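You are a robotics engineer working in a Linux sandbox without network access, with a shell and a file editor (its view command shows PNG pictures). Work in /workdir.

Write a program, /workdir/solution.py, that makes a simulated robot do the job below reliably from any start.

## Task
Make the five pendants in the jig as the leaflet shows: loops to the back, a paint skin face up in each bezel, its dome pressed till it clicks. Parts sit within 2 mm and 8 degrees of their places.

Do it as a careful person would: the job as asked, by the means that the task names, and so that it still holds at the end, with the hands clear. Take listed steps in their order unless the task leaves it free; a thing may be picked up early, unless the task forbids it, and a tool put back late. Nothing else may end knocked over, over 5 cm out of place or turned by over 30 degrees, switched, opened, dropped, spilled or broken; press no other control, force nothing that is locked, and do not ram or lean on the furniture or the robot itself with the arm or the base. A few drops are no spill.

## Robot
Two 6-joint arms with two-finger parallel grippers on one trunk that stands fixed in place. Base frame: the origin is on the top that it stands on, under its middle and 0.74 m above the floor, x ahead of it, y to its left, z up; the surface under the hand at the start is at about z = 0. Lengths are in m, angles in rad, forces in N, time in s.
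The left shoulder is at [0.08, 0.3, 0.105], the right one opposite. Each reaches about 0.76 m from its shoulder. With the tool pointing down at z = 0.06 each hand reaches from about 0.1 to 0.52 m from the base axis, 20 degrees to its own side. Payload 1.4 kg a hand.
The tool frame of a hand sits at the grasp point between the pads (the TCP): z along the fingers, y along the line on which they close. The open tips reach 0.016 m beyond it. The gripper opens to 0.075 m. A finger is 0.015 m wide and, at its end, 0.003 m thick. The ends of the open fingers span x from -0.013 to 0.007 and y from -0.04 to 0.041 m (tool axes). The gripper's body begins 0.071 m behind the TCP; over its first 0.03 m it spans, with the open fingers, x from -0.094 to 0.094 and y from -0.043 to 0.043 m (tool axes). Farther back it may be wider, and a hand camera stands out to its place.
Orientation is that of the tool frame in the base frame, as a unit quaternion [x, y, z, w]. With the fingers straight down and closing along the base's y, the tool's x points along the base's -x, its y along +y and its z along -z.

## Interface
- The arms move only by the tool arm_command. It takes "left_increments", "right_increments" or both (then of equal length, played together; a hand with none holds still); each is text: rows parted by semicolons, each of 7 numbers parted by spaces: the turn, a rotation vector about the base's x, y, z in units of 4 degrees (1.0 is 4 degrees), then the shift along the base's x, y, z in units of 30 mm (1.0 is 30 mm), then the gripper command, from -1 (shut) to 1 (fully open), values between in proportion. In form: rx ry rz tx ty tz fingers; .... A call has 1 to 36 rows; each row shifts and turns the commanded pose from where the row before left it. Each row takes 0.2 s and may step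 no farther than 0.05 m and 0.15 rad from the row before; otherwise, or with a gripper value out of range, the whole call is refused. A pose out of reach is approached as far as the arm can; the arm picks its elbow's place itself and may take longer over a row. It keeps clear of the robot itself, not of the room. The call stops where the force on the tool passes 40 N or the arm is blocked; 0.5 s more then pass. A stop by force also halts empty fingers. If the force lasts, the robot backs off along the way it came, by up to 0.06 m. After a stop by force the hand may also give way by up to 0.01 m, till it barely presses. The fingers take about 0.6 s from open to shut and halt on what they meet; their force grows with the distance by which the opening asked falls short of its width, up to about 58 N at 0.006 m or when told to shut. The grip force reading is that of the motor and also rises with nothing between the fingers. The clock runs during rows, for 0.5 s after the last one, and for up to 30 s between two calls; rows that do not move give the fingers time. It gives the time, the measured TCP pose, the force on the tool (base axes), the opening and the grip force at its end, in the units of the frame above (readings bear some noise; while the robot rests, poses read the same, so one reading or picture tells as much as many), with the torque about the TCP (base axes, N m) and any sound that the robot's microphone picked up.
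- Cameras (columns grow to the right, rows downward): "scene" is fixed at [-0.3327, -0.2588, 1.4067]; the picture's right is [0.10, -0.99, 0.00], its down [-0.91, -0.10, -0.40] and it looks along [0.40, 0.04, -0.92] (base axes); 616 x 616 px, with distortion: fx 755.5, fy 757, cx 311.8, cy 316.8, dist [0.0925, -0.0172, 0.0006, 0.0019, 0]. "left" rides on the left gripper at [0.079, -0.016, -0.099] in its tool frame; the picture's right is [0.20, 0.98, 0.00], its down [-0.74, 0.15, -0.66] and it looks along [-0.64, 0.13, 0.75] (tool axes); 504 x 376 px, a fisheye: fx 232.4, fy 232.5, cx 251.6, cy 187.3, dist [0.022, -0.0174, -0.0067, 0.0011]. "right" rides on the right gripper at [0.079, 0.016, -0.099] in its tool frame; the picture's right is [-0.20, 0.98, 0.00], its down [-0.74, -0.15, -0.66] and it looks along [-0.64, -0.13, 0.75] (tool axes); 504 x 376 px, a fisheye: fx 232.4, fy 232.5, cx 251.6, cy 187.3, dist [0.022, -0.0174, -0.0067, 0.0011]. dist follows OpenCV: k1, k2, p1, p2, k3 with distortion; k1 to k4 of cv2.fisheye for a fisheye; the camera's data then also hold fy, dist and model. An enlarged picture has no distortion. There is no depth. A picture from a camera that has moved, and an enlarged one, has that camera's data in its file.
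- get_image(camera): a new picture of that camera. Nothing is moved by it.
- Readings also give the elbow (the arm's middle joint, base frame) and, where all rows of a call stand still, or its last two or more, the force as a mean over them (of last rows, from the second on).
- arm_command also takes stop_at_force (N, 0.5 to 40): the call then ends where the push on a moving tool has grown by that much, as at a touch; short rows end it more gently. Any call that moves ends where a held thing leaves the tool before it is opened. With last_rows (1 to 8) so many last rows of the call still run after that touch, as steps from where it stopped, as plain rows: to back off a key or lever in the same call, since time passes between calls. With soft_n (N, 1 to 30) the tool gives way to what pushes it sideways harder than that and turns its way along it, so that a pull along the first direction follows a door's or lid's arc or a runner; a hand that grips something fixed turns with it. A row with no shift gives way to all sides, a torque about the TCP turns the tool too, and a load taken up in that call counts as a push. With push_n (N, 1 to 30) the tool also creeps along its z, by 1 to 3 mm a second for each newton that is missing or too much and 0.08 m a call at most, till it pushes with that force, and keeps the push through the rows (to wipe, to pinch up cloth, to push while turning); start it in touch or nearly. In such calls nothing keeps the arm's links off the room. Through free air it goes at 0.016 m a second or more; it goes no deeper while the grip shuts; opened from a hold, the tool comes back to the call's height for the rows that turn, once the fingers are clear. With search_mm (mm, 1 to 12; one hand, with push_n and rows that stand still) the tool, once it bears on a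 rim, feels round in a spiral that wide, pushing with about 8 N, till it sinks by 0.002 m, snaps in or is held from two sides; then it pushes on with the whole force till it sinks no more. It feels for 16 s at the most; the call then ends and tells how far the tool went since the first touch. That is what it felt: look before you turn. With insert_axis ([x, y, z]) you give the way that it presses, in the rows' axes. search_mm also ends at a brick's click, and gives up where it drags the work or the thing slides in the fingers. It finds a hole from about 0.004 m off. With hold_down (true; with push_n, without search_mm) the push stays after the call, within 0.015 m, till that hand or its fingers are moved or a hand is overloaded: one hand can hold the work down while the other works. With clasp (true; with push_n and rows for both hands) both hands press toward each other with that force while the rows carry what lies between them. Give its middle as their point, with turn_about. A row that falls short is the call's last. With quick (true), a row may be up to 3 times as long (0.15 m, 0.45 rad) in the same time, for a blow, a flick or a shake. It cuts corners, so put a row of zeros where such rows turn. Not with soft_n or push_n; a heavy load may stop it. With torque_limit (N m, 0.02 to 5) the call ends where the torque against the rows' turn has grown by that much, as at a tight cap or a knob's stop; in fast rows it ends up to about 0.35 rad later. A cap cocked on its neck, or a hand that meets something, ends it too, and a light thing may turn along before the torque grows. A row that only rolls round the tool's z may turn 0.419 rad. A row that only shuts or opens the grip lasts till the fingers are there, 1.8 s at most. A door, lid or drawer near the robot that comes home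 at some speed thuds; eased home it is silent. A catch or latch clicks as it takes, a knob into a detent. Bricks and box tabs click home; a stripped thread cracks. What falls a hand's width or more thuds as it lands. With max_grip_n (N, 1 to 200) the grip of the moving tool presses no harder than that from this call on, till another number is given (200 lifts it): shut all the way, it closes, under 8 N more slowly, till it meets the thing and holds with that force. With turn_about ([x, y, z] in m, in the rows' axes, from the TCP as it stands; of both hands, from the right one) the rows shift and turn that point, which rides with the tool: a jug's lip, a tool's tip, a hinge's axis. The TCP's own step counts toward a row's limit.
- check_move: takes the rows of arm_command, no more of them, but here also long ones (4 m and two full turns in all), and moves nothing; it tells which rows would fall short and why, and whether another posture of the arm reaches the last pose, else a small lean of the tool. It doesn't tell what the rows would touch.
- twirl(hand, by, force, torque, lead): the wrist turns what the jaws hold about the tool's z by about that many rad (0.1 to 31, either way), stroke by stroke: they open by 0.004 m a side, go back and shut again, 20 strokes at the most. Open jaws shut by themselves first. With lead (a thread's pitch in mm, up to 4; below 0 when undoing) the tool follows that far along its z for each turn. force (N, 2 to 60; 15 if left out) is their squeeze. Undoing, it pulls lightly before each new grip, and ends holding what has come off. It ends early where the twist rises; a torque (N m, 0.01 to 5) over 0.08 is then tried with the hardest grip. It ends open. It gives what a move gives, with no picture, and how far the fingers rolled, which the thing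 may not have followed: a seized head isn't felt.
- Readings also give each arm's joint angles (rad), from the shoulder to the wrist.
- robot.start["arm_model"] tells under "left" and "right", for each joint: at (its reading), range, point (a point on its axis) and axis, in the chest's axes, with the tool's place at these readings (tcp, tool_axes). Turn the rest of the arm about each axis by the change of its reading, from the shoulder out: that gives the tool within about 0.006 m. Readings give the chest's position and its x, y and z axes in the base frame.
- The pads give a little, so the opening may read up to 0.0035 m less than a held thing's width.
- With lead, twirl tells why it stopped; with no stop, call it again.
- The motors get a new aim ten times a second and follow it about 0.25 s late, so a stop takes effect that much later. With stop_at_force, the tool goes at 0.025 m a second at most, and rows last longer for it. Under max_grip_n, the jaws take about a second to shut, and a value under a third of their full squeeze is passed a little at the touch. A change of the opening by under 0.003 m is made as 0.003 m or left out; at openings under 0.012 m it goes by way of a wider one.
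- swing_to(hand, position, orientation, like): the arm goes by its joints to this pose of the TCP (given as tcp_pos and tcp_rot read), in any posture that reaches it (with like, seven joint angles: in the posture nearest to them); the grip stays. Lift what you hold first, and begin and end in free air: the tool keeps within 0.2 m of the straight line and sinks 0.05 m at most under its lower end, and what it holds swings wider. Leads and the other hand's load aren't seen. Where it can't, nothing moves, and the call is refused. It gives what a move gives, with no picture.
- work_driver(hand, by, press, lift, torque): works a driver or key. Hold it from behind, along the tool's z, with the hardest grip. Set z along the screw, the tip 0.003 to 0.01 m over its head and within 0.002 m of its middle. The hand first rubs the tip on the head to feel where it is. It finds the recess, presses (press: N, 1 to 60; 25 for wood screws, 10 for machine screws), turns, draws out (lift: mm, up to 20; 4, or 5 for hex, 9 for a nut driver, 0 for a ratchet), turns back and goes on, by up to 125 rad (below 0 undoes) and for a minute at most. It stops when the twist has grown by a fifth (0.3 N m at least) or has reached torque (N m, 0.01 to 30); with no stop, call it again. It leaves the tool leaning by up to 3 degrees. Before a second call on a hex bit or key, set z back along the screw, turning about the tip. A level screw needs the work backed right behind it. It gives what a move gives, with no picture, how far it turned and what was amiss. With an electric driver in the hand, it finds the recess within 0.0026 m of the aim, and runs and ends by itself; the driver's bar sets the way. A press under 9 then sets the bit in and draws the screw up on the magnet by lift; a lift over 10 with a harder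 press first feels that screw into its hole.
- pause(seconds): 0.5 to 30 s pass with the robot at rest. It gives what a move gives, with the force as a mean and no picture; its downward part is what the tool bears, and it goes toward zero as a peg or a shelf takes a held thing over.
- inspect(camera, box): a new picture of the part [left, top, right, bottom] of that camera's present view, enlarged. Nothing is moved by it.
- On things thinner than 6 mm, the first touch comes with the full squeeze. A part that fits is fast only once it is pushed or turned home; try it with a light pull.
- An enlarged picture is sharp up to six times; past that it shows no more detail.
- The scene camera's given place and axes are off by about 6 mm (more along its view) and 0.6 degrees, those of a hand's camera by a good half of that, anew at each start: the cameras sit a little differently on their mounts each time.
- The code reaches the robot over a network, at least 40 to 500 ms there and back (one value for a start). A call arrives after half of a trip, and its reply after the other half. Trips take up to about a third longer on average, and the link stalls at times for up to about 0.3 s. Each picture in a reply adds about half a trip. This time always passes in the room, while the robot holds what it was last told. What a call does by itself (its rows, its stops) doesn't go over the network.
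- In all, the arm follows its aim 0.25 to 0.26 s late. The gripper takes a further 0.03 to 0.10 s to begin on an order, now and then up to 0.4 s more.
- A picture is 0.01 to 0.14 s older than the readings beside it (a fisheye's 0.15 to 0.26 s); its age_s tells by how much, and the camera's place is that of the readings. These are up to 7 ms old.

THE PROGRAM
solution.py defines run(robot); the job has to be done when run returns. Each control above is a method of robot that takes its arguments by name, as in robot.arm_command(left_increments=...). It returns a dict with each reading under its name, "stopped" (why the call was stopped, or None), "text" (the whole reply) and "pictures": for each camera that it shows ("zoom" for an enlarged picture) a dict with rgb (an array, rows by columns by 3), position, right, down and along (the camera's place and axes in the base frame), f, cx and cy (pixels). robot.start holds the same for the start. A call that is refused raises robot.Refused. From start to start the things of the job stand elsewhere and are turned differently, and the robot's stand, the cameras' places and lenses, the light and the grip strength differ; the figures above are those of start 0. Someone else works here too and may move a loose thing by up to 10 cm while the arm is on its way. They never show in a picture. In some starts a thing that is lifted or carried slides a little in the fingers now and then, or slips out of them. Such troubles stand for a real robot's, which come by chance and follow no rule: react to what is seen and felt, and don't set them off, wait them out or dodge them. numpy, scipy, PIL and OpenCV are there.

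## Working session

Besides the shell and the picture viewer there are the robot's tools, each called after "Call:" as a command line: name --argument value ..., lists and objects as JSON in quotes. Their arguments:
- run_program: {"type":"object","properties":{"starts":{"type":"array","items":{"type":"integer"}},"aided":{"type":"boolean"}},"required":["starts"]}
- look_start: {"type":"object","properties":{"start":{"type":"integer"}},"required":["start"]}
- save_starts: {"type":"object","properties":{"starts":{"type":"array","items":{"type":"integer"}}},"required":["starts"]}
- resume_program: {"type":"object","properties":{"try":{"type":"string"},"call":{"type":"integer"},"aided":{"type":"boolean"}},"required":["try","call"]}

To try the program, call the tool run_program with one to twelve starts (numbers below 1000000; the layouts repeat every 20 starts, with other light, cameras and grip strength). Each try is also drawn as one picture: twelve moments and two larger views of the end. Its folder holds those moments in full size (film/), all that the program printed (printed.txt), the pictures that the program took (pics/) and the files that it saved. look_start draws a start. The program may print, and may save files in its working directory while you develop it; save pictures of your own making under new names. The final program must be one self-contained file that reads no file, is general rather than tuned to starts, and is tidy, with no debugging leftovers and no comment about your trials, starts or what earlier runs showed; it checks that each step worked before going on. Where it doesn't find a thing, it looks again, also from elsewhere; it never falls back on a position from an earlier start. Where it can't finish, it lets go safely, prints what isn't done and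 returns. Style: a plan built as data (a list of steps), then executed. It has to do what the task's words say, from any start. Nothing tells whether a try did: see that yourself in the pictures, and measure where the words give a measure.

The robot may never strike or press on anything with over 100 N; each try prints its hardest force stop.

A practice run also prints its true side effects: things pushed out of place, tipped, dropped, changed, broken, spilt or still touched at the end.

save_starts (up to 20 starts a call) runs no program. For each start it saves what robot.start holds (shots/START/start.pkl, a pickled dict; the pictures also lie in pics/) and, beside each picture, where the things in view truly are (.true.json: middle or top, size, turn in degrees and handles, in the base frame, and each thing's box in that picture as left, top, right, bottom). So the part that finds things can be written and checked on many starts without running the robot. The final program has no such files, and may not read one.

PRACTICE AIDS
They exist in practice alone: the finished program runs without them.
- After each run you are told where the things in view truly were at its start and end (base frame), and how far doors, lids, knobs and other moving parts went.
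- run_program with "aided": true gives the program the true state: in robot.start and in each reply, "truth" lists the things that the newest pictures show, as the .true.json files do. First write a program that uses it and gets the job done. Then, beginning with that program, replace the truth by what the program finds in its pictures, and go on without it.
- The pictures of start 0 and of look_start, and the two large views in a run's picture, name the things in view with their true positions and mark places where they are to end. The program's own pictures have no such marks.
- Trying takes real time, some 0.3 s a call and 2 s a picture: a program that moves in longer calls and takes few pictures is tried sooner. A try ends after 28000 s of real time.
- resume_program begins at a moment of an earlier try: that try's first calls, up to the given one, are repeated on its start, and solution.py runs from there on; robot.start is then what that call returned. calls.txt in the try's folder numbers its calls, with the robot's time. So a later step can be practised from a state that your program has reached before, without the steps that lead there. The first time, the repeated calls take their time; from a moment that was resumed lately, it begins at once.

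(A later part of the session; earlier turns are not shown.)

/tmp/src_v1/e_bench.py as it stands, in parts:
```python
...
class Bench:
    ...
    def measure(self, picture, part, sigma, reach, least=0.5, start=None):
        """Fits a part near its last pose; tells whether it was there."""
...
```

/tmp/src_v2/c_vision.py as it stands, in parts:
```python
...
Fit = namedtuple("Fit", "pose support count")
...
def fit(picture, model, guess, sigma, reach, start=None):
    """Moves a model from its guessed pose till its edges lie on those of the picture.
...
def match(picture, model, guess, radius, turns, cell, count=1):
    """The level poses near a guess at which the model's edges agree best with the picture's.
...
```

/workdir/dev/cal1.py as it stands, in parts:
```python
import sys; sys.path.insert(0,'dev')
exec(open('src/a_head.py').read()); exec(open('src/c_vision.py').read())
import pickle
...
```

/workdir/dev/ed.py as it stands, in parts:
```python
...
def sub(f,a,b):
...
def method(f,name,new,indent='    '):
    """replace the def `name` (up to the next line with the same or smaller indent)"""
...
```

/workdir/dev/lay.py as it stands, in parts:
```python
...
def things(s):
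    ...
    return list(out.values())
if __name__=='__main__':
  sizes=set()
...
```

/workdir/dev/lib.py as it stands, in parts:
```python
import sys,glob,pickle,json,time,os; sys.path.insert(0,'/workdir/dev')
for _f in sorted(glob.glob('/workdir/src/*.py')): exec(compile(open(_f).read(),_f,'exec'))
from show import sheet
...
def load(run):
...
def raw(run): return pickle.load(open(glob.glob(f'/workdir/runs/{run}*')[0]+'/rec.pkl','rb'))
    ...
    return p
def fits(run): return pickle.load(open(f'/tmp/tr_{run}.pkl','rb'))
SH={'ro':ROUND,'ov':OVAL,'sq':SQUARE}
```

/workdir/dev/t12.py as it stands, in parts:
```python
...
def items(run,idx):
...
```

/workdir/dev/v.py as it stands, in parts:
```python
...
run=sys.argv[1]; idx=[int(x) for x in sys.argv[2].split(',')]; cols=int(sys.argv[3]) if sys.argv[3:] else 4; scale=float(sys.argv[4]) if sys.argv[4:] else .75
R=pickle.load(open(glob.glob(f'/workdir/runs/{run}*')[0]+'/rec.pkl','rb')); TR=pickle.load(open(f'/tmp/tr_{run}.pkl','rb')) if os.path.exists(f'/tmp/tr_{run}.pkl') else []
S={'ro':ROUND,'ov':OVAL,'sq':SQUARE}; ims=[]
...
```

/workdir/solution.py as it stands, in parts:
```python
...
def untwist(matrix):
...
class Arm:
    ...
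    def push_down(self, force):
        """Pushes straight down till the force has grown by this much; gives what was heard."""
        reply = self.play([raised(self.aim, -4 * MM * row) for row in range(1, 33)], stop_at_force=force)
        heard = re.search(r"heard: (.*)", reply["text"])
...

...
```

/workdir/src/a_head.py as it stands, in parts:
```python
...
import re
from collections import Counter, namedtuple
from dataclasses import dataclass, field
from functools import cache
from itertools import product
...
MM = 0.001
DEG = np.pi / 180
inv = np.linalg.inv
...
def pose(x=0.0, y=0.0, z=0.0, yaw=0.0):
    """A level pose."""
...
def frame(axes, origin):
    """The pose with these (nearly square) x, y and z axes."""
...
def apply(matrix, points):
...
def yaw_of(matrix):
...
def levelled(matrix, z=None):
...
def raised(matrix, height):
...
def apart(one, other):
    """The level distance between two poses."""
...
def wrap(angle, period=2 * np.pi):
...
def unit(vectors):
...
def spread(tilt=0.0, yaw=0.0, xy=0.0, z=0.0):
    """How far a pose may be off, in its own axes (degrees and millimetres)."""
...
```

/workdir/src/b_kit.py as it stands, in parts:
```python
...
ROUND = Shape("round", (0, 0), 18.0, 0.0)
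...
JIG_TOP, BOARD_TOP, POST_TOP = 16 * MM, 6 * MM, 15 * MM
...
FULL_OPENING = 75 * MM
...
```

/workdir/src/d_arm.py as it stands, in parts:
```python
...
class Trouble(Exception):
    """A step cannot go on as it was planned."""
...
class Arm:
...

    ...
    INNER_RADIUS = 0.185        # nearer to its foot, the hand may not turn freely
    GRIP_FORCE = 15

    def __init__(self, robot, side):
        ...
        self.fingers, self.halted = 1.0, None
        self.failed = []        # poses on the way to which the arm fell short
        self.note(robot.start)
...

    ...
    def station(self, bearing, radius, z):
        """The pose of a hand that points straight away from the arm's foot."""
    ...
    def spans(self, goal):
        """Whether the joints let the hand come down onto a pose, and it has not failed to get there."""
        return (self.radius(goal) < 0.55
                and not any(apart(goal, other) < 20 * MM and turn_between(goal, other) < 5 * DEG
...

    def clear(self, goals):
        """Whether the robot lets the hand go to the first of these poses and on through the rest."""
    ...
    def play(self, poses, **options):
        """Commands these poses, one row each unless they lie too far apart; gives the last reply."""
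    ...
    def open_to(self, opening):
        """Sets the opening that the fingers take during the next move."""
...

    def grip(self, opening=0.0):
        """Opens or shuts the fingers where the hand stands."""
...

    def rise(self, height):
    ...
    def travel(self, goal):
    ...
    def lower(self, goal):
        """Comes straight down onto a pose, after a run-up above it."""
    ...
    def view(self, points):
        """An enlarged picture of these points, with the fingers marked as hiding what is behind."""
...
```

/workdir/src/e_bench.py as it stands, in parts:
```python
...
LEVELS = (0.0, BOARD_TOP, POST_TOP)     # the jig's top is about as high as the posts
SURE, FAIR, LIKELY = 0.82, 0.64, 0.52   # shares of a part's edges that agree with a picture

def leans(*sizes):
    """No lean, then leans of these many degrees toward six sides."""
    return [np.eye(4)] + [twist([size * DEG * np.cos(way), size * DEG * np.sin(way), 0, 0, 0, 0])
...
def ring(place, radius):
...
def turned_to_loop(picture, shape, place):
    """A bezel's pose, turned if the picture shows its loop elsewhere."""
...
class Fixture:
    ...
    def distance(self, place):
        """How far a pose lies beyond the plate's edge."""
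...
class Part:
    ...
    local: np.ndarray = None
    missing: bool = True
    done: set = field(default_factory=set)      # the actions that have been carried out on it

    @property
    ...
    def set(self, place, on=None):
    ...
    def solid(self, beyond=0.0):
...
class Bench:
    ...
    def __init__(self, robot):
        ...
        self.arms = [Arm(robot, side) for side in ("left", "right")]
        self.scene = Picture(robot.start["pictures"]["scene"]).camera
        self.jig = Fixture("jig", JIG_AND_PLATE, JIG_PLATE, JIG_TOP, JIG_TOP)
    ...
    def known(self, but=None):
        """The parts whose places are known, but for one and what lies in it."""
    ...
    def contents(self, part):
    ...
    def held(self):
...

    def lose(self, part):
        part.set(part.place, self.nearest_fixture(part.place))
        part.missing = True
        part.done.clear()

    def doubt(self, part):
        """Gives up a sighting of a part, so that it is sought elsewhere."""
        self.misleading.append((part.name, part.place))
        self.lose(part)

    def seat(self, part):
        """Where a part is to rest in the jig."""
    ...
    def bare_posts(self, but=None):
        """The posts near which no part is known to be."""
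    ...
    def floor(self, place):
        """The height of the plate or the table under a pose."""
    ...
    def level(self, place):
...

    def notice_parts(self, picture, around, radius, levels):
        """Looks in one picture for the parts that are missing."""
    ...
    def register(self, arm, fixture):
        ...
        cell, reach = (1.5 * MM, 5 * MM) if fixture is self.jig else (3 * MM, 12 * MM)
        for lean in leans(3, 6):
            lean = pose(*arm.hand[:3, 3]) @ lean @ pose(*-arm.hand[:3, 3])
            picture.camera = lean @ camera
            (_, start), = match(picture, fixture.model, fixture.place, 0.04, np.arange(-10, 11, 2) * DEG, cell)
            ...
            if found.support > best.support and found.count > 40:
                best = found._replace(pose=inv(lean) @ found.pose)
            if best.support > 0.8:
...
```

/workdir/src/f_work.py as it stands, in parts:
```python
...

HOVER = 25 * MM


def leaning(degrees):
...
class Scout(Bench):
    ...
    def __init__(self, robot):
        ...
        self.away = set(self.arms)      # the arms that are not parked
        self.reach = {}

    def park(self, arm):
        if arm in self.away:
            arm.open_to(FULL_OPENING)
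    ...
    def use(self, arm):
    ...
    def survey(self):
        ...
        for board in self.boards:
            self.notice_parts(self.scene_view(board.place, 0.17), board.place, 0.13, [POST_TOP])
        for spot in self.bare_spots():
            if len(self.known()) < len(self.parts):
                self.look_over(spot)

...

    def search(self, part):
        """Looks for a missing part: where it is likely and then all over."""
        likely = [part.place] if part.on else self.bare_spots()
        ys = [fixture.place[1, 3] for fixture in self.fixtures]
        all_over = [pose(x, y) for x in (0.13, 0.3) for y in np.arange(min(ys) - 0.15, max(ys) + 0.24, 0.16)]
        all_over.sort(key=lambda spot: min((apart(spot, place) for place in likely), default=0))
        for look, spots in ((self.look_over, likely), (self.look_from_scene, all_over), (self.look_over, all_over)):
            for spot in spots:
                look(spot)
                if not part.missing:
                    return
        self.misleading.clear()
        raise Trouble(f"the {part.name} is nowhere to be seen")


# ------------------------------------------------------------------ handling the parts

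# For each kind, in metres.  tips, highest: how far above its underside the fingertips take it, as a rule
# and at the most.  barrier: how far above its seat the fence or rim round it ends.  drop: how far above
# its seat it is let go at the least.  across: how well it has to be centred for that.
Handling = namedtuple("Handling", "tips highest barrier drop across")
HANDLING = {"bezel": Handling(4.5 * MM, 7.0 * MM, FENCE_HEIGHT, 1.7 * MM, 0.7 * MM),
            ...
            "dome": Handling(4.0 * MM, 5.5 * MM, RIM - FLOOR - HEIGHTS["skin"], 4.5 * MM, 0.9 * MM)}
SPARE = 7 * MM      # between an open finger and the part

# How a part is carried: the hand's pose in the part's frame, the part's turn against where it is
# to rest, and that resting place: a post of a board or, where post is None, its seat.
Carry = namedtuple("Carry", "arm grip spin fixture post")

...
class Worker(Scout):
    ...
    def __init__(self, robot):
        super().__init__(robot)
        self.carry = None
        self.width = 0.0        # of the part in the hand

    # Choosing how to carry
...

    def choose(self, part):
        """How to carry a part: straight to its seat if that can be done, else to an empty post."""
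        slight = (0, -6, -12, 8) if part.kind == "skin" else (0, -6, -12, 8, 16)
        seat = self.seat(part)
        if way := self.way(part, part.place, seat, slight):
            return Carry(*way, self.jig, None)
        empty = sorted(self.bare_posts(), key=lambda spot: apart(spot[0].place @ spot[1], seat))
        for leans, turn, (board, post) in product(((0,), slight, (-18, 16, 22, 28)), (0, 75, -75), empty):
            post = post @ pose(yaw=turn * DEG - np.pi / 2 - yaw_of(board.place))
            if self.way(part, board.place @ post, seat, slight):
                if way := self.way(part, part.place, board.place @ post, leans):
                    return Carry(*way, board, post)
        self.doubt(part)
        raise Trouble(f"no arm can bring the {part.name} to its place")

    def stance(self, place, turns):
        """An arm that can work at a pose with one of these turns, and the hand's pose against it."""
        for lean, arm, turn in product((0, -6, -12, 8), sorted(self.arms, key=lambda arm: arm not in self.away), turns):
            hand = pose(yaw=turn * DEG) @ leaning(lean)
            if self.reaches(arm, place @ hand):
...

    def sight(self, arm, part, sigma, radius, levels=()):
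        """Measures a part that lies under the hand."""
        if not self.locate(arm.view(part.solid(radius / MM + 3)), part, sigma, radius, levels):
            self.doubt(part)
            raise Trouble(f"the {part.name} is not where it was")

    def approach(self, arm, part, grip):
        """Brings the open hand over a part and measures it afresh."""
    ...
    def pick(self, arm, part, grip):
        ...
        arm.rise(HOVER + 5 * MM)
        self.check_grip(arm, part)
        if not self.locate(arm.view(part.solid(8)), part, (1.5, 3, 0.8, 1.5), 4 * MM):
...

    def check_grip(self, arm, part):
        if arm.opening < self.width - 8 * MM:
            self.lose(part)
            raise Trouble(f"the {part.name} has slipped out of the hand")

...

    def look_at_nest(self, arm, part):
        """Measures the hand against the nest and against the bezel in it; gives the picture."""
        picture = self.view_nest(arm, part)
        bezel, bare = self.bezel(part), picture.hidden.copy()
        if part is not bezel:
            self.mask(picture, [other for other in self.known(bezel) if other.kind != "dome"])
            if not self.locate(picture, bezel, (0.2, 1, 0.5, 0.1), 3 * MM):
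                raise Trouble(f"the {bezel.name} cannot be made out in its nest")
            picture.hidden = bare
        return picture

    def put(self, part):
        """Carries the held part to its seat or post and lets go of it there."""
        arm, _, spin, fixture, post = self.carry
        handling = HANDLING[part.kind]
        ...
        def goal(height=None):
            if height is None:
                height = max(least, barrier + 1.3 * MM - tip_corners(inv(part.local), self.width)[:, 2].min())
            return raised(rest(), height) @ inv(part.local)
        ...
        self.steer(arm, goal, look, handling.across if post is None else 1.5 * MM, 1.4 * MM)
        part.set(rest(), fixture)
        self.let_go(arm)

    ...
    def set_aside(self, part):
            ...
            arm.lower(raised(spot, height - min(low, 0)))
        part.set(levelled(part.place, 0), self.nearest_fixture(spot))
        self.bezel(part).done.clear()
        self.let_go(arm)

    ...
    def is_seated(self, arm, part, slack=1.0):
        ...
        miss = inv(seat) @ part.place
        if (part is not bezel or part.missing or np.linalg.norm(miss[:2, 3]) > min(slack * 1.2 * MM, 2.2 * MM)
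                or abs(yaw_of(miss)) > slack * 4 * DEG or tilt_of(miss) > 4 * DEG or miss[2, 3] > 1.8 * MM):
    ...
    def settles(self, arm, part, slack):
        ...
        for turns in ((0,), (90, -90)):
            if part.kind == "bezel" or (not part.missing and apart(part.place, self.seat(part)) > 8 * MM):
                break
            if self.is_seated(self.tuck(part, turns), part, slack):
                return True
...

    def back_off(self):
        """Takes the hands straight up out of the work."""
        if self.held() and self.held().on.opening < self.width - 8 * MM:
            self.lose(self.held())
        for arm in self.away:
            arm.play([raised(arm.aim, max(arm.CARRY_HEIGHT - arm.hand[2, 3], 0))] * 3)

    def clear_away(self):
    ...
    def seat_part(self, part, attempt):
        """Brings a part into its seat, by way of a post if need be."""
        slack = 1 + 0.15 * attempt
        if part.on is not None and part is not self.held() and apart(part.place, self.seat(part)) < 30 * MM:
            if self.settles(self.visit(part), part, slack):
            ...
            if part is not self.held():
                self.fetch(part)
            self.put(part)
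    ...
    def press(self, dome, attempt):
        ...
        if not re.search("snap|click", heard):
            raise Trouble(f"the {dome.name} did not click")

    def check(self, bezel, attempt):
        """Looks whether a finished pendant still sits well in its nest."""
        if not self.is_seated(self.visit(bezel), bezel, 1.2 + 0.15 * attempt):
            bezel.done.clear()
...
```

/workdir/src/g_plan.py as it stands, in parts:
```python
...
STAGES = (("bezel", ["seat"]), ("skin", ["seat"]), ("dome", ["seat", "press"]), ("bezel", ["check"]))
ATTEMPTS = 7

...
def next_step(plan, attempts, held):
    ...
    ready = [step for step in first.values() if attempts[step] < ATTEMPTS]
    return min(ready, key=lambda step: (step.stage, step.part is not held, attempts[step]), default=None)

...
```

```bash
cd /workdir/dev && python3 - <<'E'
from ed import *
sub('a_head.py','from collections import Counter, namedtuple','from collections import Counter, deque, namedtuple')
sub('d_arm.py','self.failed = []        # poses on the way to which the arm fell short','self.failed = deque(maxlen=6)       # poses on the way to which the arm fell short')
sub('d_arm.py','''    def grip(self, opening=0.0):''','''    def holds(self):
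        """Whether a part keeps the shut fingers apart."""
        return self.opening > 24 * MM

    def grip(self, opening=0.0):''')
# ---------------- bench
f='e_bench.py'
sub(f,'''def leans(*sizes):
    """No lean, then leans of these many degrees toward six sides."""''','''def tilts(*sizes):
    """No tilt, then tilts of these many degrees toward six sides."""''')
sub(f,'''        for lean in leans(3, 6):
            lean = pose(*arm.hand[:3, 3]) @ lean @ pose(*-arm.hand[:3, 3])
            picture.camera = lean @ camera''','''        for tilt in tilts(3, 6):
            tilt = pose(*arm.hand[:3, 3]) @ tilt @ pose(*-arm.hand[:3, 3])
            picture.camera = tilt @ camera''')
sub(f,'best = found._replace(pose=inv(lean) @ found.pose)','best = found._replace(pose=inv(tilt) @ found.pose)')
sub(f,'''    missing: bool = True
''','''    missing: bool = True
    fell_from: np.ndarray = None
''')
method(f,'lose','''    def lose(self, part):
        """Notes that a part has left the hand."""
        part.fell_from = part.place
        part.set(part.place, self.nearest_fixture(part.place))
        part.missing = True
''')
method(f,'doubt','''    def doubt(self, part):
        """Gives up a sighting of a part, so that it is sought elsewhere."""
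        self.misleading.append((part.name, part.place))
        part.missing = True
        part.done.clear()
''')
method(f,'notice_parts','''    def notice_parts(self, picture, around, radius, levels, on_posts=False):
        """Looks in one picture for the parts that are missing."""
        eye = picture.camera[:3, 3]
        for seen, place in self.sightings(picture, around, radius, levels):
            ray = place[:3, 3] - eye
            place = pose(*(eye + ray * (self.level(place) - eye[2]) / ray[2]), yaw_of(place))
            if self.level(place) == POST_TOP or not on_posts:
                self.notice(seen, place)

    def notice_stray(self, picture, part, around, radius):
        """Looks in one picture for a part that may have fallen aslant onto other things."""
        self.mask_rims(picture)
        self.mask(picture, [other for other in self.known() if self.jig.distance(other.place) > 0])
        guess = levelled(around, self.floor(around) + 4 * MM)
        found = self.measure(picture, part, guess, (3, 10, 5, 5), radius, turn=np.pi)
        if found.support > FAIR:
            self.notice(part, found.pose)

    def notice(self, seen, place):
        """Takes a sighting for a missing part of that look, unless it is of a known part or has misled."""
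        taken = [at for name, at in self.misleading if name == seen.name]
        taken += [other.place for other in self.known() if other.name == seen.name]
        part = next((part for part in [seen, *self.parts] if part.missing and part.name == seen.name), None)
        if (part and all(apart(other, place) > 20 * MM for other in taken)
                and any(arm.radius(place) < arm.LONGEST for arm in self.arms)):
            part.set(place, self.nearest_fixture(place))
            part.missing = False
''')
method(f,'locate','''    def measure(self, picture, part, guess, sigma, radius, levels=(), turn=20 * DEG):
        """The best fit of a part within this distance and turn of a guess.

        sigma says how far off it is expected to be.  Where the picture does not bear that out,
        the part is also tried aslant and at these other levels.
        """
        model = part.model
        shows_colour = part.kind != "dome" and not part.done and not self.contents(part)

        def upright():
            yield fit(picture, model, guess, part.spread(*sigma), min(radius, 2 * MM))
            for _, start in match(picture, model, guess, radius, part.turns(3 * DEG, turn), 0.6 * MM):
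                yield fit(picture, model, start, part.spread(*sigma), 1.5 * MM)
            if part.on in self.arms:
                yield fit(picture, model, raised(guess, -2.5 * MM), part.spread(*sigma), 2 * MM)

        def aslant():
            turns = part.turns(6 * DEG, turn + 12 * DEG)
            for tilt, base in product(tilts(11, 23), [guess] + [levelled(guess, z) for z in levels]):
                for _, start in match(picture, model, base @ tilt, radius + 3 * MM, turns, 0.9 * MM,
                                      1 + int(radius / (30 * MM))):
                    yield fit(picture, model, start, part.spread(8, 8, 5, 5), 3 * MM)

        def best_of(fits):
            best = Fit(guess, 0.0, 0)
            for found in fits:
                if (found.support > best.support + 0.03 and found.count > 30
                        and (not shows_colour or self.has_colour(picture, part, found.pose))):
                    best = found
                if best.support > SURE:
                    break
            return best

        best = best_of(upright())
        if best.support < FAIR:
            other = best_of(aslant())
            best = other if other.support > max(best.support + 0.12, FAIR) else best
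        if best.support > LIKELY and part.kind == "bezel":
            best = best._replace(pose=turned_to_loop(picture, part.shape, best.pose))
        return best

    def locate(self, picture, part, *bounds, **options):
        """Measures a part near its last pose; tells whether it is there."""
        found = self.measure(picture, part, part.place, *bounds, **options)
        if found.support > LIKELY:
            part.set(found.pose)
        return found.support > LIKELY
''')
sub('d_arm.py','''    GRIP_FORCE = 15
''','''    LONGEST = 0.55              # no pose farther from its foot is worth trying
    GRIP_FORCE = 15
''')
sub('d_arm.py','return (self.radius(goal) < 0.55','return (self.radius(goal) < self.LONGEST')
# ---------------- work
f='f_work.py'
method(f,'reaches','''    def reaches(self, arm, hand, room=ROOM):
        """Whether an arm can work at a pose, with this much room to spare."""
        key = arm, room, (hand.round(4) + 0).tobytes()
        if key not in self.reach:
            self.reach[key] = arm.spans(hand) and self.has_room(arm, hand, room)
        return self.reach[key]

    def has_room(self, arm, hand, room):
        """Near its foot, the mast or the other arm, the robot is asked whether the hand is clear of it."""
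        across = arm.inward * hand[1, 3] > 0.05
        if min(arm.radius(hand), np.linalg.norm(hand[:2, 3])) > 0.2 and not across:
            return True
        self.make_room(arm)
        tighter = pose(*(room * unit(arm.foot - hand[:2, 3]) * (-1 if across else 1)), -3 * MM) @ hand
        return arm.clear([raised(hand, HOVER + arm.RISE)]
                         + [tighter @ pose(yaw=side * room / 0.12) for side in (1, -1)])
''')
sub(f,'''HOVER = 25 * MM
''','''HOVER = 25 * MM
ROOM = 10 * MM      # between the hand and the robot itself, as a rule
''')
method(f,'steer','''    def steer(self, arm, goal, look, across, height, easing=0.15):
        """Lowers the hand onto goal() and looks, again and again, till it is truly there."""
        for attempt in range(9):
            arm.lower(goal())
            look()
            slack = 1 + easing * max(attempt - 2, 0)
            if within(arm.hand, goal(), slack * across, slack * height):
                return
        raise Trouble(f"the {arm.side} hand does not settle where it should")
''')
sub(f,'board.place, 0.13, [POST_TOP])','board.place, 0.13, [POST_TOP], on_posts=True)')
method(f,'look_over','''    def look_over(self, spot, stray=None):
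        """Looks for missing parts round a spot with the hand that is nearer to it."""
        arm = min(self.arms, key=lambda arm: arm.radius(spot) + 0.05 * (arm not in self.away))
        self.use(arm)
        arm.open_to(FULL_OPENING)
        bearing, radius = np.clip(arm.bearing(spot), -1.4, 1.4), np.clip(arm.radius(spot) + 0.03, 0.2, 0.35)
        arm.travel(arm.station(bearing, radius, 0.1))
        fixture = self.nearest_fixture(spot)
        if fixture.distance(spot) < 40 * MM and not self.register(arm, fixture):
            self.notice_fixture(arm.view(ring(levelled(spot, 0), 0.3)), fixture, fixture.place, 0.12)
            self.register(arm, fixture)
        picture = arm.view(ring(levelled(spot, 0), 0.13))
        self.notice_parts(picture, spot, 0.1, [POST_TOP, BOARD_TOP / 2], on_posts=stray is None)
        if stray and stray.missing:
            self.notice_stray(picture, stray, spot, 0.085)
''')
method(f,'search','''    def search(self, part):
        """Looks for a missing part, where it is likely and then all over; it yields at each sighting."""
        likely = self.bare_spots()
        if part.fell_from is not None:
            likely = [pose(y=y * MM) @ part.fell_from for y in (0, 50, -50)]
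        elif part.on is not None:
            likely.sort(key=lambda spot: apart(spot, part.place))
        ys = [fixture.place[1, 3] for fixture in self.fixtures]
        all_over = [pose(x, y) for x in (0.13, 0.3) for y in np.arange(min(ys) - 0.15, max(ys) + 0.24, 0.16)]
        all_over.sort(key=lambda spot: apart(spot, likely[0]) if likely else 0)
        by_hand, from_scene = partial(self.look_over, stray=part), self.look_from_scene
        if self.failed_searches[part] < 2:
            for look, spots in ((by_hand, likely), (from_scene, all_over), (by_hand, all_over)):
                for spot in spots:
                    look(spot)
                    if not part.missing:
                        yield
        self.failed_searches[part] += 1
        self.misleading.clear()
        raise Trouble(f"the {part.name} is nowhere to be seen")
''')
sub('a_head.py','from functools import cache','from functools import cache, partial')
sub(f,'''        self.reach = {}

    def park''','''        self.reach = {}
        self.failed_searches = Counter()

    def park''')
sub(f,'''SPARE = 7 * MM      # between an open finger and the part

# How a part is carried: the hand's pose in the part's frame, the part's turn against where it is
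# to rest, and that resting place: a post of a board or, where post is None, its seat.
''','''
# turn and lean: of the hand against the part.  spare: between an open finger and the part.
# hand: its pose in the part's frame.  cost: how awkward the grip is.
Grip = namedtuple("Grip", "turn lean spare hand cost")
LEANS = (0, -6, 8, -12, 16, -18, 24)
SPARES = (7 * MM, 3.5 * MM)
NEAT, AWKWARD, BLOCKED = 1.7, 4.2, 8.0      # costs; only a neat grip will do for seating a part

# How a part is carried.  spin is its turn against where it is to rest: on a post of a board or,
# where post is None, in its seat.
''')
sub(f,'''        self.carry = None
        self.width = 0.0        # of the part in the hand
''','''        self.carry = None
''')
method(f,'grip_on','''    def grip_on(self, part, place, obstacles, turn, lean, spare):
        """A grip on a part, raised as far as it may be to keep the fingers off what stands round it."""
        handling, width = HANDLING[part.kind], part.width(turn)
        hand = pose(z=handling.tips, yaw=turn) @ leaning(lean)
        x, y, z = apply(inv(place @ hand), obstacles).T
        above = np.maximum(z, 0)
        in_the_way = ((np.abs(x) > width / 2 - 2 * MM) & (np.abs(x) < width / 2 + spare + 5 * MM + 0.2 * above)
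                      & (y > -7.5 * MM) & (y < 7.5 * MM + 0.87 * above))
        lift = max([0, *(z[in_the_way] + 0.8 * MM)]
                   + [self.floor(pose(*corner)) - corner[2] - 1.0 * MM
                      for corner in tip_corners(place @ hand, width + 2 * spare)])
        excess = max(handling.tips + lift - handling.highest, 0)
        skew = 0 if part.shape is ROUND else round(abs(wrap(turn, np.pi / 2)), 3)
        cost = (abs(lean) / (8 if part.kind == "skin" else 10) + 2 * (spare < SPARES[0])
                + (2 + skew / 2 if skew else 0) + (BLOCKED + 2 * excess / MM if excess else 0))
        return Grip(turn, lean, spare, raised(hand, lift - excess), cost)

    def grips(self, part, place):
        turns = np.arange(0, 360, 15) * DEG
        if part.kind == "bezel":        # the fingers keep off the loop
            turns = turns[np.abs(np.cos(turns)) > 0.7]
        obstacles = self.obstacles(part)
        obstacles = obstacles[np.linalg.norm(obstacles - place[:3, 3], axis=1) < 60 * MM]
        return [self.grip_on(part, place, obstacles, *style) for style in product(turns, LEANS, SPARES)]
''')
method(f,'way','''    def way(self, part, start, end, grips, most=NEAT, room=ROOM):
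        """The best arm, grip of at most this cost and spin that take a part between two poses, or None."""
        def wrist_turn(place, turn):
            return abs(wrap(yaw_of(place) + turn + np.pi / 2)) / np.pi

        arms = [arm for arm in self.arms if max(arm.radius(start), arm.radius(end)) < arm.LONGEST]
        spins = np.arange(0, 2 * np.pi - DEG, part.period or 15 * DEG)
        options = [(grip.cost + wrist_turn(start, grip.turn) + wrist_turn(end, grip.turn + spin)
                    + 0.3 * (arm not in self.away) + 0.3 * abs(np.sin(grip.turn)) * (part.kind == "bezel"),
                    arm, grip, spin)
                   for arm, grip, spin in product(arms, grips, spins) if grip.cost <= most]
        for _, arm, grip, spin in sorted(options, key=lambda option: option[0]):
            if all(self.reaches(arm, place @ grip.hand, room) for place in (start, end @ pose(yaw=spin))):
                return arm, grip, spin
        return None
''')
method(f,'choose','''    def choose(self, part):
        """How to carry a part: straight to its seat if that can be done, else to an empty post, or None."""
        self.reach.clear()
        seat, grips = self.seat(part), self.grips(part, part.place)
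        if way := self.way(part, part.place, seat, grips):
            return Carry(*way, self.jig, None)
        empty = sorted(self.bare_posts(), key=lambda spot: apart(spot[0].place @ spot[1], seat))
        demands = ((0, ROOM), (NEAT, ROOM), (AWKWARD, ROOM), (BLOCKED, ROOM / 3), (np.inf, ROOM / 3))
        for demand, turn, (board, post) in product(demands, (0, 75, -75) if part.period else (0,), empty):
            post = post @ pose(yaw=turn * DEG - np.pi / 2 - yaw_of(board.place))
            there = board.place @ post
            if way := self.way(part, part.place, there, grips, *demand):
                if self.way(part, there, seat, self.grips(part, there)):
                    return Carry(*way, board, post)
        return None
''')
sub(f,'''        for lean, arm, turn in product((0, -6, -12, 8), sorted(self.arms, key=lambda arm: arm not in self.away), turns):
''','''        self.reach.clear()
        arms = sorted(self.arms, key=lambda arm: arm not in self.away)
        for lean, arm, turn in product(LEANS[:4], arms, turns):
''')
method(f,'sight','''    def sight(self, arm, part, sigma, radius, levels=()):
        """Measures a part that lies under the hand; tells whether it is there."""
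        if not self.locate(arm.view(part.solid(radius / MM + 3)), part, sigma, radius, levels):
            self.doubt(part)
        return not part.missing
''')
method(f,'approach','''    def approach(self, part):
        """Brings the open hand over a part and measures it afresh; tells whether it is there."""
        arm, grip = self.carry[:2]
        self.use(arm)
        arm.open_to(part.width(grip.turn) + 2 * SPARES[0])
        goal = part.place @ grip.hand
        arm.lower(raised(goal, max(HOVER, arm.SAFE_HEIGHT - goal[2, 3])))
        fixture = self.nearest_fixture(part.place)
        if fixture.distance(part.place) < 40 * MM:
            self.register(arm, fixture)
        return self.sight(arm, part, (1, 10, 10, 1.5), 24 * MM, LEVELS)

    def suits(self, part, most):
        """Fits the chosen grip to the part as it was last measured; tells whether it still serves."""
        arm, chosen = self.carry[:2]
        grip = self.grip_on(part, part.place, self.obstacles(part), *chosen[:3])
        self.carry = self.carry._replace(grip=grip)
        goal = part.place @ grip.hand
        return (grip.cost <= most and abs(yaw_of(inv(arm.hand) @ goal)) < 20 * DEG
                and self.reaches(arm, goal, ROOM / 5))
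''')
method(f,'pick','''    def pick(self, part, attempt):
        def look():
            if not self.sight(arm, part, (0.7, 3, 3, 1.5), 5 * MM):
                raise Trouble(f"the {part.name} is not where it was")

        arm, grip = self.carry[:2]
        arm.open_to(part.width(grip.turn) + 2 * grip.spare)
        above = max(other.solid()[:, 2].max() for other in [part, *self.contents(part)]) + 4 * MM
        above -= (part.place @ grip.hand)[2, 3]
        self.steer(arm, lambda: raised(part.place @ grip.hand, above), look, grip.spare * 0.43, 3 * MM)
        self.steer(arm, lambda: part.place @ grip.hand, look, 1.2 * MM, 0.9 * MM, 0.15 * (1 + attempt))
        arm.grip()
        part.set(part.place, arm)
        part.local[0, 3] = 0
        part.done.clear()
        arm.rise(HOVER + 5 * MM)
        self.check_grip(arm, part)
        turn = 20 * DEG if grip.cost <= NEAT else 50 * DEG
        if not self.locate(arm.view(part.solid(8)), part, (1.5, 3, 0.8, 1.5), 4 * MM, turn=turn):
            raise Trouble(f"the {part.name} cannot be made out in the hand")
''')
method(f,'fetch','''    def fetch(self, part, attempt):
        """Finds a part and picks it up in a grip that suits where it goes next."""
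        search, costs = self.search(part), [NEAT, AWKWARD, BLOCKED, np.inf]
        while costs:
            if part.missing:
                next(search)
            self.carry = self.choose(part)
            if self.carry is None:
                if self.level(part.place) == POST_TOP:
                    break
                self.doubt(part)
            elif self.approach(part) and self.suits(part, costs.pop(0)):
                return self.pick(part, attempt)
        raise Trouble(f"no grip suits the {part.name}")
''')
method(f,'check_grip','''    def check_grip(self, arm, part):
        if not arm.holds():
            raise Trouble(f"the {part.name} has slipped out of the hand")
''')
method(f,'look_at_nest','''    def look_at_nest(self, arm, part):
        """Measures the hand against the nest and against the bezel in it; gives the picture."""
        picture = self.view_nest(arm, part)
        bezel, bare = self.bezel(part), picture.hidden.copy()
        if part is not bezel:
            self.mask(picture, [other for other in self.known(bezel) if other.kind != "dome"])
            found = fit(picture, bezel.model, levelled(bezel.place, JIG_TOP), spread(0.2, 1, 0.5, 0.1), 2 * MM)
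            if found.support < LIKELY:
                bezel.done.clear()
                raise Trouble(f"the {bezel.name} cannot be made out in its nest")
            bezel.set(found.pose)
            picture.hidden = bare
        return picture
''')
sub(f,'tip_corners(inv(part.local), self.width)','tip_corners(inv(part.local), arm.opening)')
sub(f,'''        self.bezel(part).done.clear()
        self.let_go(arm)''','''        self.let_go(arm)''')
sub(f,'''            if part.kind == "bezel" or (not part.missing and apart(part.place, self.seat(part)) > 8 * MM):
                break
''','''            astray = part.kind != "dome" if part.missing else apart(part.place, self.seat(part)) > 8 * MM
            if part.kind == "bezel" or astray:
                break
''')
method(f,'back_off','''    def back_off(self):
        """Takes the hands straight up out of the work, and notes a part that has slipped out."""
        for arm in self.away:
            arm.play([raised(arm.aim, max(arm.CARRY_HEIGHT - arm.hand[2, 3], 0))] * 3)
        if self.held() and not self.held().on.holds():
            self.lose(self.held())
''')
sub(f,'slack = 1 + 0.15 * attempt\n        if part.on','slack = min(1 + 0.15 * attempt, 1.6)\n        if part.on')
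sub(f,'self.fetch(part)','self.fetch(part, attempt)')
sub(f,'min(slack * 1.2 * MM, 2.2 * MM)','slack * 1.2 * MM')
sub(f,'bezel, 1.2 + 0.15 * attempt)','bezel, min(1.2 + 0.15 * attempt, 1.7))')
sub(f,'''            raise Trouble(f"the {dome.name} did not click")''','''            dome.done.clear()
            raise Trouble(f"the {dome.name} did not click")''')
sub('g_plan.py','ATTEMPTS = 7','ATTEMPTS, IN_A_ROW = 9, 3')
sub('g_plan.py','step.part is not held, attempts[step])','step.part is not held, attempts[step] // IN_A_ROW)')
E
cat ../src/g_plan.py | sed -n 20,50p
```

```text
def undone(plan):
    return [step for step in plan if step.action not in step.part.done]


def next_step(plan, attempts, held):
    """Of the earliest stage, the step for the part in the hand or else the one tried least; None at the end."""
    first = {}
    for step in undone(plan):
        first.setdefault(step.part.pendant, step)
    ready = [step for step in first.values() if attempts[step] < ATTEMPTS]
    return min(ready, key=lambda step: (step.stage, step.part is not held, attempts[step] // IN_A_ROW), default=None)


def execute(worker, plan):
    attempts, failures_in_hand = Counter(), 0
    while step := next_step(plan, attempts, worker.held()):
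        try:
            if worker.held() and (worker.held() is not step.part or failures_in_hand > 1):
                worker.set_aside(worker.held())
            ACTIONS[step.action](worker, step.part, attempts[step])
            step.part.done.add(step.action)
        except (Trouble, worker.robot.Refused) as trouble:
            print(f"To {step.action} the {step.part.name}: {trouble}.")
            worker.back_off()
        attempts[step] += 1
        failures_in_hand = failures_in_hand + 1 if worker.held() else 0


def run(robot):
```

```bash
cd /workdir/dev && python3 - <<'E'
from ed import *
f='e_bench.py'
sub(f,'    fell_from: np.ndarray = None\n','    left_at: np.ndarray = None      # where it was when it last left a hand\n')
method(f,'lose','''    def release(self, part, place):
        """Notes that a part has left the hand at this pose."""
        part.set(place, self.nearest_fixture(place))
        part.left_at = place
''')
sub(f,'''        self.mask(picture, [other for other in self.known() if self.jig.distance(other.place) > 0])
''','''        self.mask(picture, [other for other in self.known()
                            if other.kind == "dome" or self.jig.distance(other.place) > 0])
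''')
sub(f,'''        taken = [at for name, at in self.misleading if name == seen.name]
        taken += [other.place for other in self.known() if other.name == seen.name]
''','''        taken = [apart(at, place) < 15 * MM for name, at in self.misleading if name == seen.name]
        taken += [apart(other.place, place) < 30 * MM for other in self.known() if other.name == seen.name]
''')
sub(f,'''        if (part and all(apart(other, place) > 20 * MM for other in taken)
                and any(arm.radius(place) < arm.LONGEST for arm in self.arms)):
''','''        if part and not any(taken) and any(arm.radius(place) < arm.LONGEST for arm in self.arms):
''')
f='f_work.py'
sub(f,'''        if part.fell_from is not None:
            likely = [pose(y=y * MM) @ part.fell_from for y in (0, 50, -50)]''','''        if part.left_at is not None:
            likely = [pose(y=y * MM) @ part.left_at for y in (0, 50, -50)]''')
sub(f,'''            self.lose(self.held())
''','''            part = self.held()
            self.release(part, part.place)
            part.missing = True
''')
sub(f,'''        part.set(rest(), fixture)
''','''        self.release(part, rest())
''')
sub(f,'''        part.set(levelled(part.place, 0), self.nearest_fixture(spot))
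''','''        self.release(part, levelled(part.place, 0))
''')
sub(f,'''                bezel.done.clear()
                raise Trouble(f"the {bezel.name} cannot be made out in its nest")''','''                raise Trouble(f"the {bezel.name} cannot be made out in its nest")''')
sub(f,'grip.spare * 0.43','grip.spare / 2')
f='g_plan.py'
method(f,'next_step','''def next_step(plan, failures, held):
    """Of the earliest stage, the step for the part in the hand or else the one whose turn it is."""
    first = {}
    for step in undone(plan):
        first.setdefault(step.part.pendant, step)
    ready = [step for step in first.values() if failures[step] < ROUNDS * TRIES]
    return min(ready, key=lambda step: (step.stage, step.part is not held, failures[step] // TRIES), default=None)
''',indent='')
method(f,'execute','''def execute(worker, plan):
    """Works through the plan.  After a round of failed tries, a step starts afresh from its bezel."""
    failures = Counter()
    while step := next_step(plan, failures, worker.held()):
        try:
            if worker.held() and (worker.held() is not step.part or failures[step] % TRIES == 0):
                worker.set_aside(worker.held())
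            ACTIONS[step.action](worker, step.part, failures[step])
            step.part.done.add(step.action)
        except (Trouble, worker.robot.Refused) as trouble:
            print(f"To {step.action} the {step.part.name}: {trouble}.")
            worker.back_off()
            failures[step] += 1
            if failures[step] % TRIES == 0:
                worker.bezel(step.part).done.clear()
''',indent='')
sub(f,'ATTEMPTS, IN_A_ROW = 9, 3','ROUNDS, TRIES = 3, 3')
E
cat > trace.py <<'E'

# ---- dev trace hooks
def _instrument(G,index,say):
    import sys,zlib
    TR=[]; ctx={}; inv=G['inv']; untwist=G['untwist']
    def six(T): d=untwist(T); return '[%5.1f %5.1f %5.1f | %6.2f %6.2f %6.2f]'%(*(d[:3]*57.2958),*(d[3:]*1000))
    def mname(m):
        for k in G['HEIGHTS']:
            for s in ('ROUND','OVAL','SQUARE'):
                if m is G['part_model'](k,G[s]): return s.lower()[:2]+'-'+k
        return next((n for n,v in G.items() if v is m),'other')
    f0=G['fit']
    def fit_(p,m,guess,sigma,reach,start=None,**k):
        f=f0(p,m,guess,sigma,reach,start,**k); who=sys._getframe(1).f_code.co_name
        if who in('upright','aslant'): who='measure'
        TR.append(dict(i=index(),camera=p.camera,hidden=zlib.compress(p.hidden.tobytes(),1),name=mname(m),guess=guess,pose=f.pose,support=f.support,count=f.count,who=who,sigma=sigma))
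        if who not in ('sightings','<genexpr>','notice_fixture','measure'): say('   fit',mname(m),'%.2f/%d'%(f.support,f.count),six(inv(guess)@f.pose),who)
        return f
    G['fit']=fit_
    A=G['Arm']; l0=A.lower
    def lower(s,goal,*a,**k):
        l0(s,goal,*a,**k); say('lower',s.side[0],(goal[:3,3]*1000).round(1),six(inv(goal)@s.hand),'lag',(s.lag*1000).round(0).astype(int))
    A.lower=lower
    w0=G['within']
    def within(h,g,*a):
        r=w0(h,g,*a); say('within',six(inv(g)@h),r); return r
    G['within']=within
    p0=A.play
    def play(s,poses,**k):
        r=p0(s,poses,**k); extra=[l for l in r['text'].split('\n') if not G['re'].match(r'(time_s|left_|right_|chest|\w+ joints allow)',l)]
        if extra or k: say('play',k,'w %.1f'%(s.opening*1000),'F',r[s.side+'_contact_force'],'z %.1f'%(s.hand[2,3]*1000),(r['stopped'] or '')[:70],' | '.join(e for e in extra if not e.startswith('stopped'))[:200])
        return r
    A.play=play
    W=G['Worker']; m0=W.measure
    def measure(s,picture,part,guess,*a,**k):
        n=len(TR); r=m0(s,picture,part,guess,*a,**k); T=[t for t in TR[n:] if t['name'][2]=='-'] or TR[n:]
        b=min(T,key=lambda t:abs(t['pose']-r.pose)[:3,3].sum()) if r.count else max(T,key=lambda t:t['support']); b['chosen']=True; fr=sys._getframe(1)
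        say('   locate',b['name'],r.support>G['LIKELY'],'%.2f/%d'%(r.support,r.count),'x%d'%len(T),six(inv(guess)@r.pose),(fr.f_back if fr.f_code.co_name=='locate' else fr).f_code.co_name,'tilt %.0f z %.1f'%(G['tilt_of'](r.pose)*57.3,r.pose[2,3]*1000)); return r
    W.measure=measure
    n0=W.notice
    def notice(s,*a,**k):
        m=[p for p in s.parts if p.missing]; n0(s,*a,**k); ctx['w']=s
        for p in m:
            if not p.missing: say('   noticed',p.name,(p.place[:3,3]*1000).round(),round(G['yaw_of'](p.place)*57.3),sys._getframe(1).f_code.co_name)
    W.notice=notice
    c0=W.choose
    def choose(s,part):
        c=c0(s,part); say('choose',part.name,'None' if c is None else '%s turn %.0f lean %d spare %.1f tips %.1f cost %.1f spin %.0f %s'%(c.arm.side,c.grip.turn*57.3,c.grip.lean,c.grip.spare*1000,c.grip.hand[2,3]*1000,c.grip.cost,c.spin*57.3,'seat' if c.post is None else 'POST')); return c
    W.choose=choose
    for n in ('approach','pick','put','is_seated','look_over','look_from_scene','tuck','set_aside','visit','press'):
        def mk(n,f):
            def g(s,*a,**k):
                ctx['w']=s; say('==',n,*[getattr(x,'name',getattr(x,'side','')) if not hasattr(x,'ndim') else (x[:2,3]*1000).round() for x in a]); r=f(s,*a,**k)
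                if n=='is_seated': say('   ->',r,six(inv(s.seat(a[1]))@a[1].place))
                return r
            return g
        setattr(W,n,mk(n,getattr(W,n)))
    return TR,ctx
E
cat > rec.py <<'E'

# ---- dev recorder
import pickle as _pickle, traceback as _tb, builtins as _bi
class _Rec:
    def __init__(s,robot):
        s._r=robot; s.start=robot.start; s.Refused=robot.Refused; s.log=[]
    def __getattr__(s,n):
        f=getattr(s._r,n)
        def call(**k):
            try: r=f(**k)
            except Exception as e: s.log.append((n,k,e.__class__.__name__+str(e))); raise
            q=dict(r); q['pictures']={c:{a:(b if a!='rgb' else cv2.imencode('.png',np.ascontiguousarray(b),[16,1])[1]) for a,b in p.items()} for c,p in r.get('pictures',{}).items()}
            s.log.append((n,k,q)); return r
        return call
_run=run
def run(robot):
    rec=_Rec(robot); lines=[]; shown=[]
    def say(*a): lines.append(' '.join(map(str,(len(rec.log)-1,*a))))
    def pr(t):
        say('PRINT',t)
        if len(shown)<8 or t.startswith('Not done'): shown.append(t); _bi.print(t[:100])
    globals()['print']=pr
    TR,_=_instrument(globals(),lambda:len(rec.log)-1,say)
    try: _run(rec)
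    except Exception: _bi.print(_tb.format_exc()[-900:]); say('Error',_tb.format_exc())
    finally:
        _pickle.dump(dict(start=dict(robot.start),log=rec.log,source=_SOURCE),open('rec.pkl','wb'))
        open('trace.txt','w').write('\n'.join(lines)+'\n'); _pickle.dump(TR,open('fits.pkl','wb'))
E
cat > replay.py <<'E'
"""python3 replay.py RUN [from to] [new]: replays a run; prints a trace; TR holds fits."""
import lib
from lib import *
exec(open('/workdir/dev/trace.py').read())
class End(BaseException): pass
class Replay:
    class Refused(Exception): pass
    def __init__(s,R,last=10**9): s.start=R['start']; s.log=R['log'][:last+1]; s.i=0
    def __getattr__(s,n):
        def call(**k):
            if s.i>=len(s.log): raise End('log ended')
            m,kk,r=s.log[s.i]
            if m!=n: raise End(f'diverged at {s.i}: {n} vs {m}')
            s.i+=1
            if isinstance(r,str): raise s.Refused(r)
            return dict(r,pictures={c:dict(p,rgb=cv2.imdecode(p['rgb'],1)) for c,p in r['pictures'].items()})
        return call
def replay(run,lo=0,hi=10**9,new=False,hook=None):
    R=raw(run); rob=Replay(R,hi)
    import types; mod=types.ModuleType('sol'); sys.modules['sol']=mod; G=mod.__dict__
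    exec(compile(''.join(open(f).read() for f in sorted(glob.glob('/workdir/src/*.py'))) if new else R['source'],'sol','exec'),G)
    def say(*a):
        if lo<=rob.i-1<=hi: print(rob.i-1,*a)
    G['print']=lambda *a,**k: say('PRINT',*a)
    TR,ctx=_instrument(G,lambda:rob.i-1,say)
    if hook: hook(G,rob)
    try: G['run'](rob)
    except End as e: print('END',e)
    return TR,G,ctx,R
if __name__=='__main__':
    a=sys.argv[1:]; new='new' in a; a=[x for x in a if x!='new']
    replay(a[0],*map(int,a[1:3]),new=new)
E
cat > build.py <<'E'
import sys,glob
src=''.join(open(f).read() for f in sorted(glob.glob('/workdir/src/*.py')))
if sys.argv[1:]==['final']: out=src
else:
    for f in sys.argv[1:]: src+='\n'+open(f).read()
    out=src+'\n_SOURCE=%r\n'%src+open('/workdir/dev/trace.py').read()+open('/workdir/dev/rec.py').read()
compile(out,'solution','exec'); open('/workdir/solution.py','w').write(out); print(len(src.splitlines()),'lines')
E
cat > digest.py <<'E'
"""digest.py RUN.. [-q]: the notable events of the runs' traces"""
import sys,os,re,glob
quiet='-q' in sys.argv
runs=[d for a in sys.argv[1:] if a!='-q' for d in sorted(glob.glob(f'/workdir/runs/{a}*' if '_' not in a else f'/workdir/runs/{a}'))]
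for r in runs:
    L=open(r+'/trace.txt').read().split('\n'); print('#####',os.path.basename(r),'lowers',sum(' lower ' in l for l in L),'relays',sum('POST' in l for l in L)); miss=0; started=False; cur=''
    for l in L:
        note=False
        if 'choose' in l: started=True
        if ' == ' in l: cur=l.split('== ')[1].split('[')[0]
        if 'PRINT' in l or '== tuck' in l or '== set_aside' in l or '-> False' in l or 'Error' in l: note=True
        if started and ('noticed' in l or '== look' in l): note=True
        m=re.search(r'choose.*(None|cost ([\d.]+))',l)
        if m and (not m[2] or float(m[2])>1.7): note=True
        m=re.search(r'locate (\S+) (\w+) ([\d.]+)/(\d+) x(\d+) \[(.*)\] (\w+)',l)
        if m:
            v=[float(x) for x in re.findall(r'-?\d+\.\d+',m[6])]
            if m[2]=='False' or int(m[5])>3 or float(m[3])<.66 or (not quiet and m[7] in('follow','pick') and (max(map(abs,v[3:]))>1.8 or max(map(abs,v[:3]))>4)): note=True
        m=re.search(r'fit \S+ ([\d.]+)/',l)
        if m and float(m[1])<.62 and ('view_nest' in l or 'look_at_nest' in l) and not quiet: note=True
        if 'within' in l:
            miss=miss+1 if 'False' in l else 0
            if miss==5: note=True; l+=' (5 misses) '+cur
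        if 'stopped' in l and 'stop_at_force' not in l and 'held thing' not in l or 'short by' in l: note=True
        if 'stop_at_force' in l and 'heard' not in l: note=True
        if note: print('  ',re.sub(r'  +',' ',l)[:130])
E
python3 - <<'E'
s=open('/workdir/dev/lib.py').read()
s=s.replace("def fits(run): return pickle.load(open(f'/tmp/tr_{run}.pkl','rb'))","def fits(run): return pickle.load(open(f'/workdir/runs/{run}/fits.pkl','rb'))")
open('/workdir/dev/lib.py','w').write(s)
s=open('/workdir/dev/v.py').read()
s=s.replace("TR=pickle.load(open(f'/tmp/tr_{run}.pkl','rb')) if os.path.exists(f'/tmp/tr_{run}.pkl') else []","TR=fits(run) if os.path.exists(f'/workdir/runs/{run}/fits.pkl') else []")
open('/workdir/dev/v.py','w').write(s)
E
cat > t.sh <<'E'
#!/bin/bash
# t.sh RUN lo hi: part of a trace
awk -v a=$2 -v b=$3 '$1>=a && $1<=b' /workdir/runs/$1/trace.txt | sed 's/  */ /g' | cut -c1-${4:-150}
E
chmod +x t.sh; cd .. ; python3 dev/build.py; python3 -m pyflakes solution.py 2>&1 | head; df -h . | tail -1; rm -f runs/00*/rec.pkl runs/01[0-7]*/rec.pkl; du -sh runs
cd dev; OMP_NUM_THREADS=1 timeout 300 python3 replay.py 020_start17 0 40 new | cut -c1-140 | tail -22
```

```text
1741 lines
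python3.13: No module named pyflakes
/dev/vda        252G  6.2G   76G   8% /
3.8G	runs
8    noticed purple square skin [331. 154.  15.] -79 notice_parts
8    noticed green oval skin [331. 224.  15.] -94 notice_parts
8    noticed copper oval bezel [257. 292.  15.] -96 notice_parts
8    noticed gold square bezel [257. 223.  15.] -102 notice_parts
8    noticed gold round bezel [259.  84.  15.] -81 notice_parts
8    noticed silver square bezel [258. 153.  15.] -82 notice_parts
8    noticed silver round bezel [332.  85.  15.] -85 notice_parts
9 == look_over [ 182. -303.]
13    fit BOARD 1.00/131 [ -5.0   2.1   0.7 | -12.58  14.42   5.22] register
14    noticed clear square dome [ 161. -397.   15.] -87 notice_parts
14    noticed clear oval dome [ 235. -404.   15.] -99 notice_parts
14    noticed orange square skin [ 241. -335.   15.] -91 notice_parts
14 == look_over [ 170. -443.]
END diverged at 16: inspect vs arm_command
```

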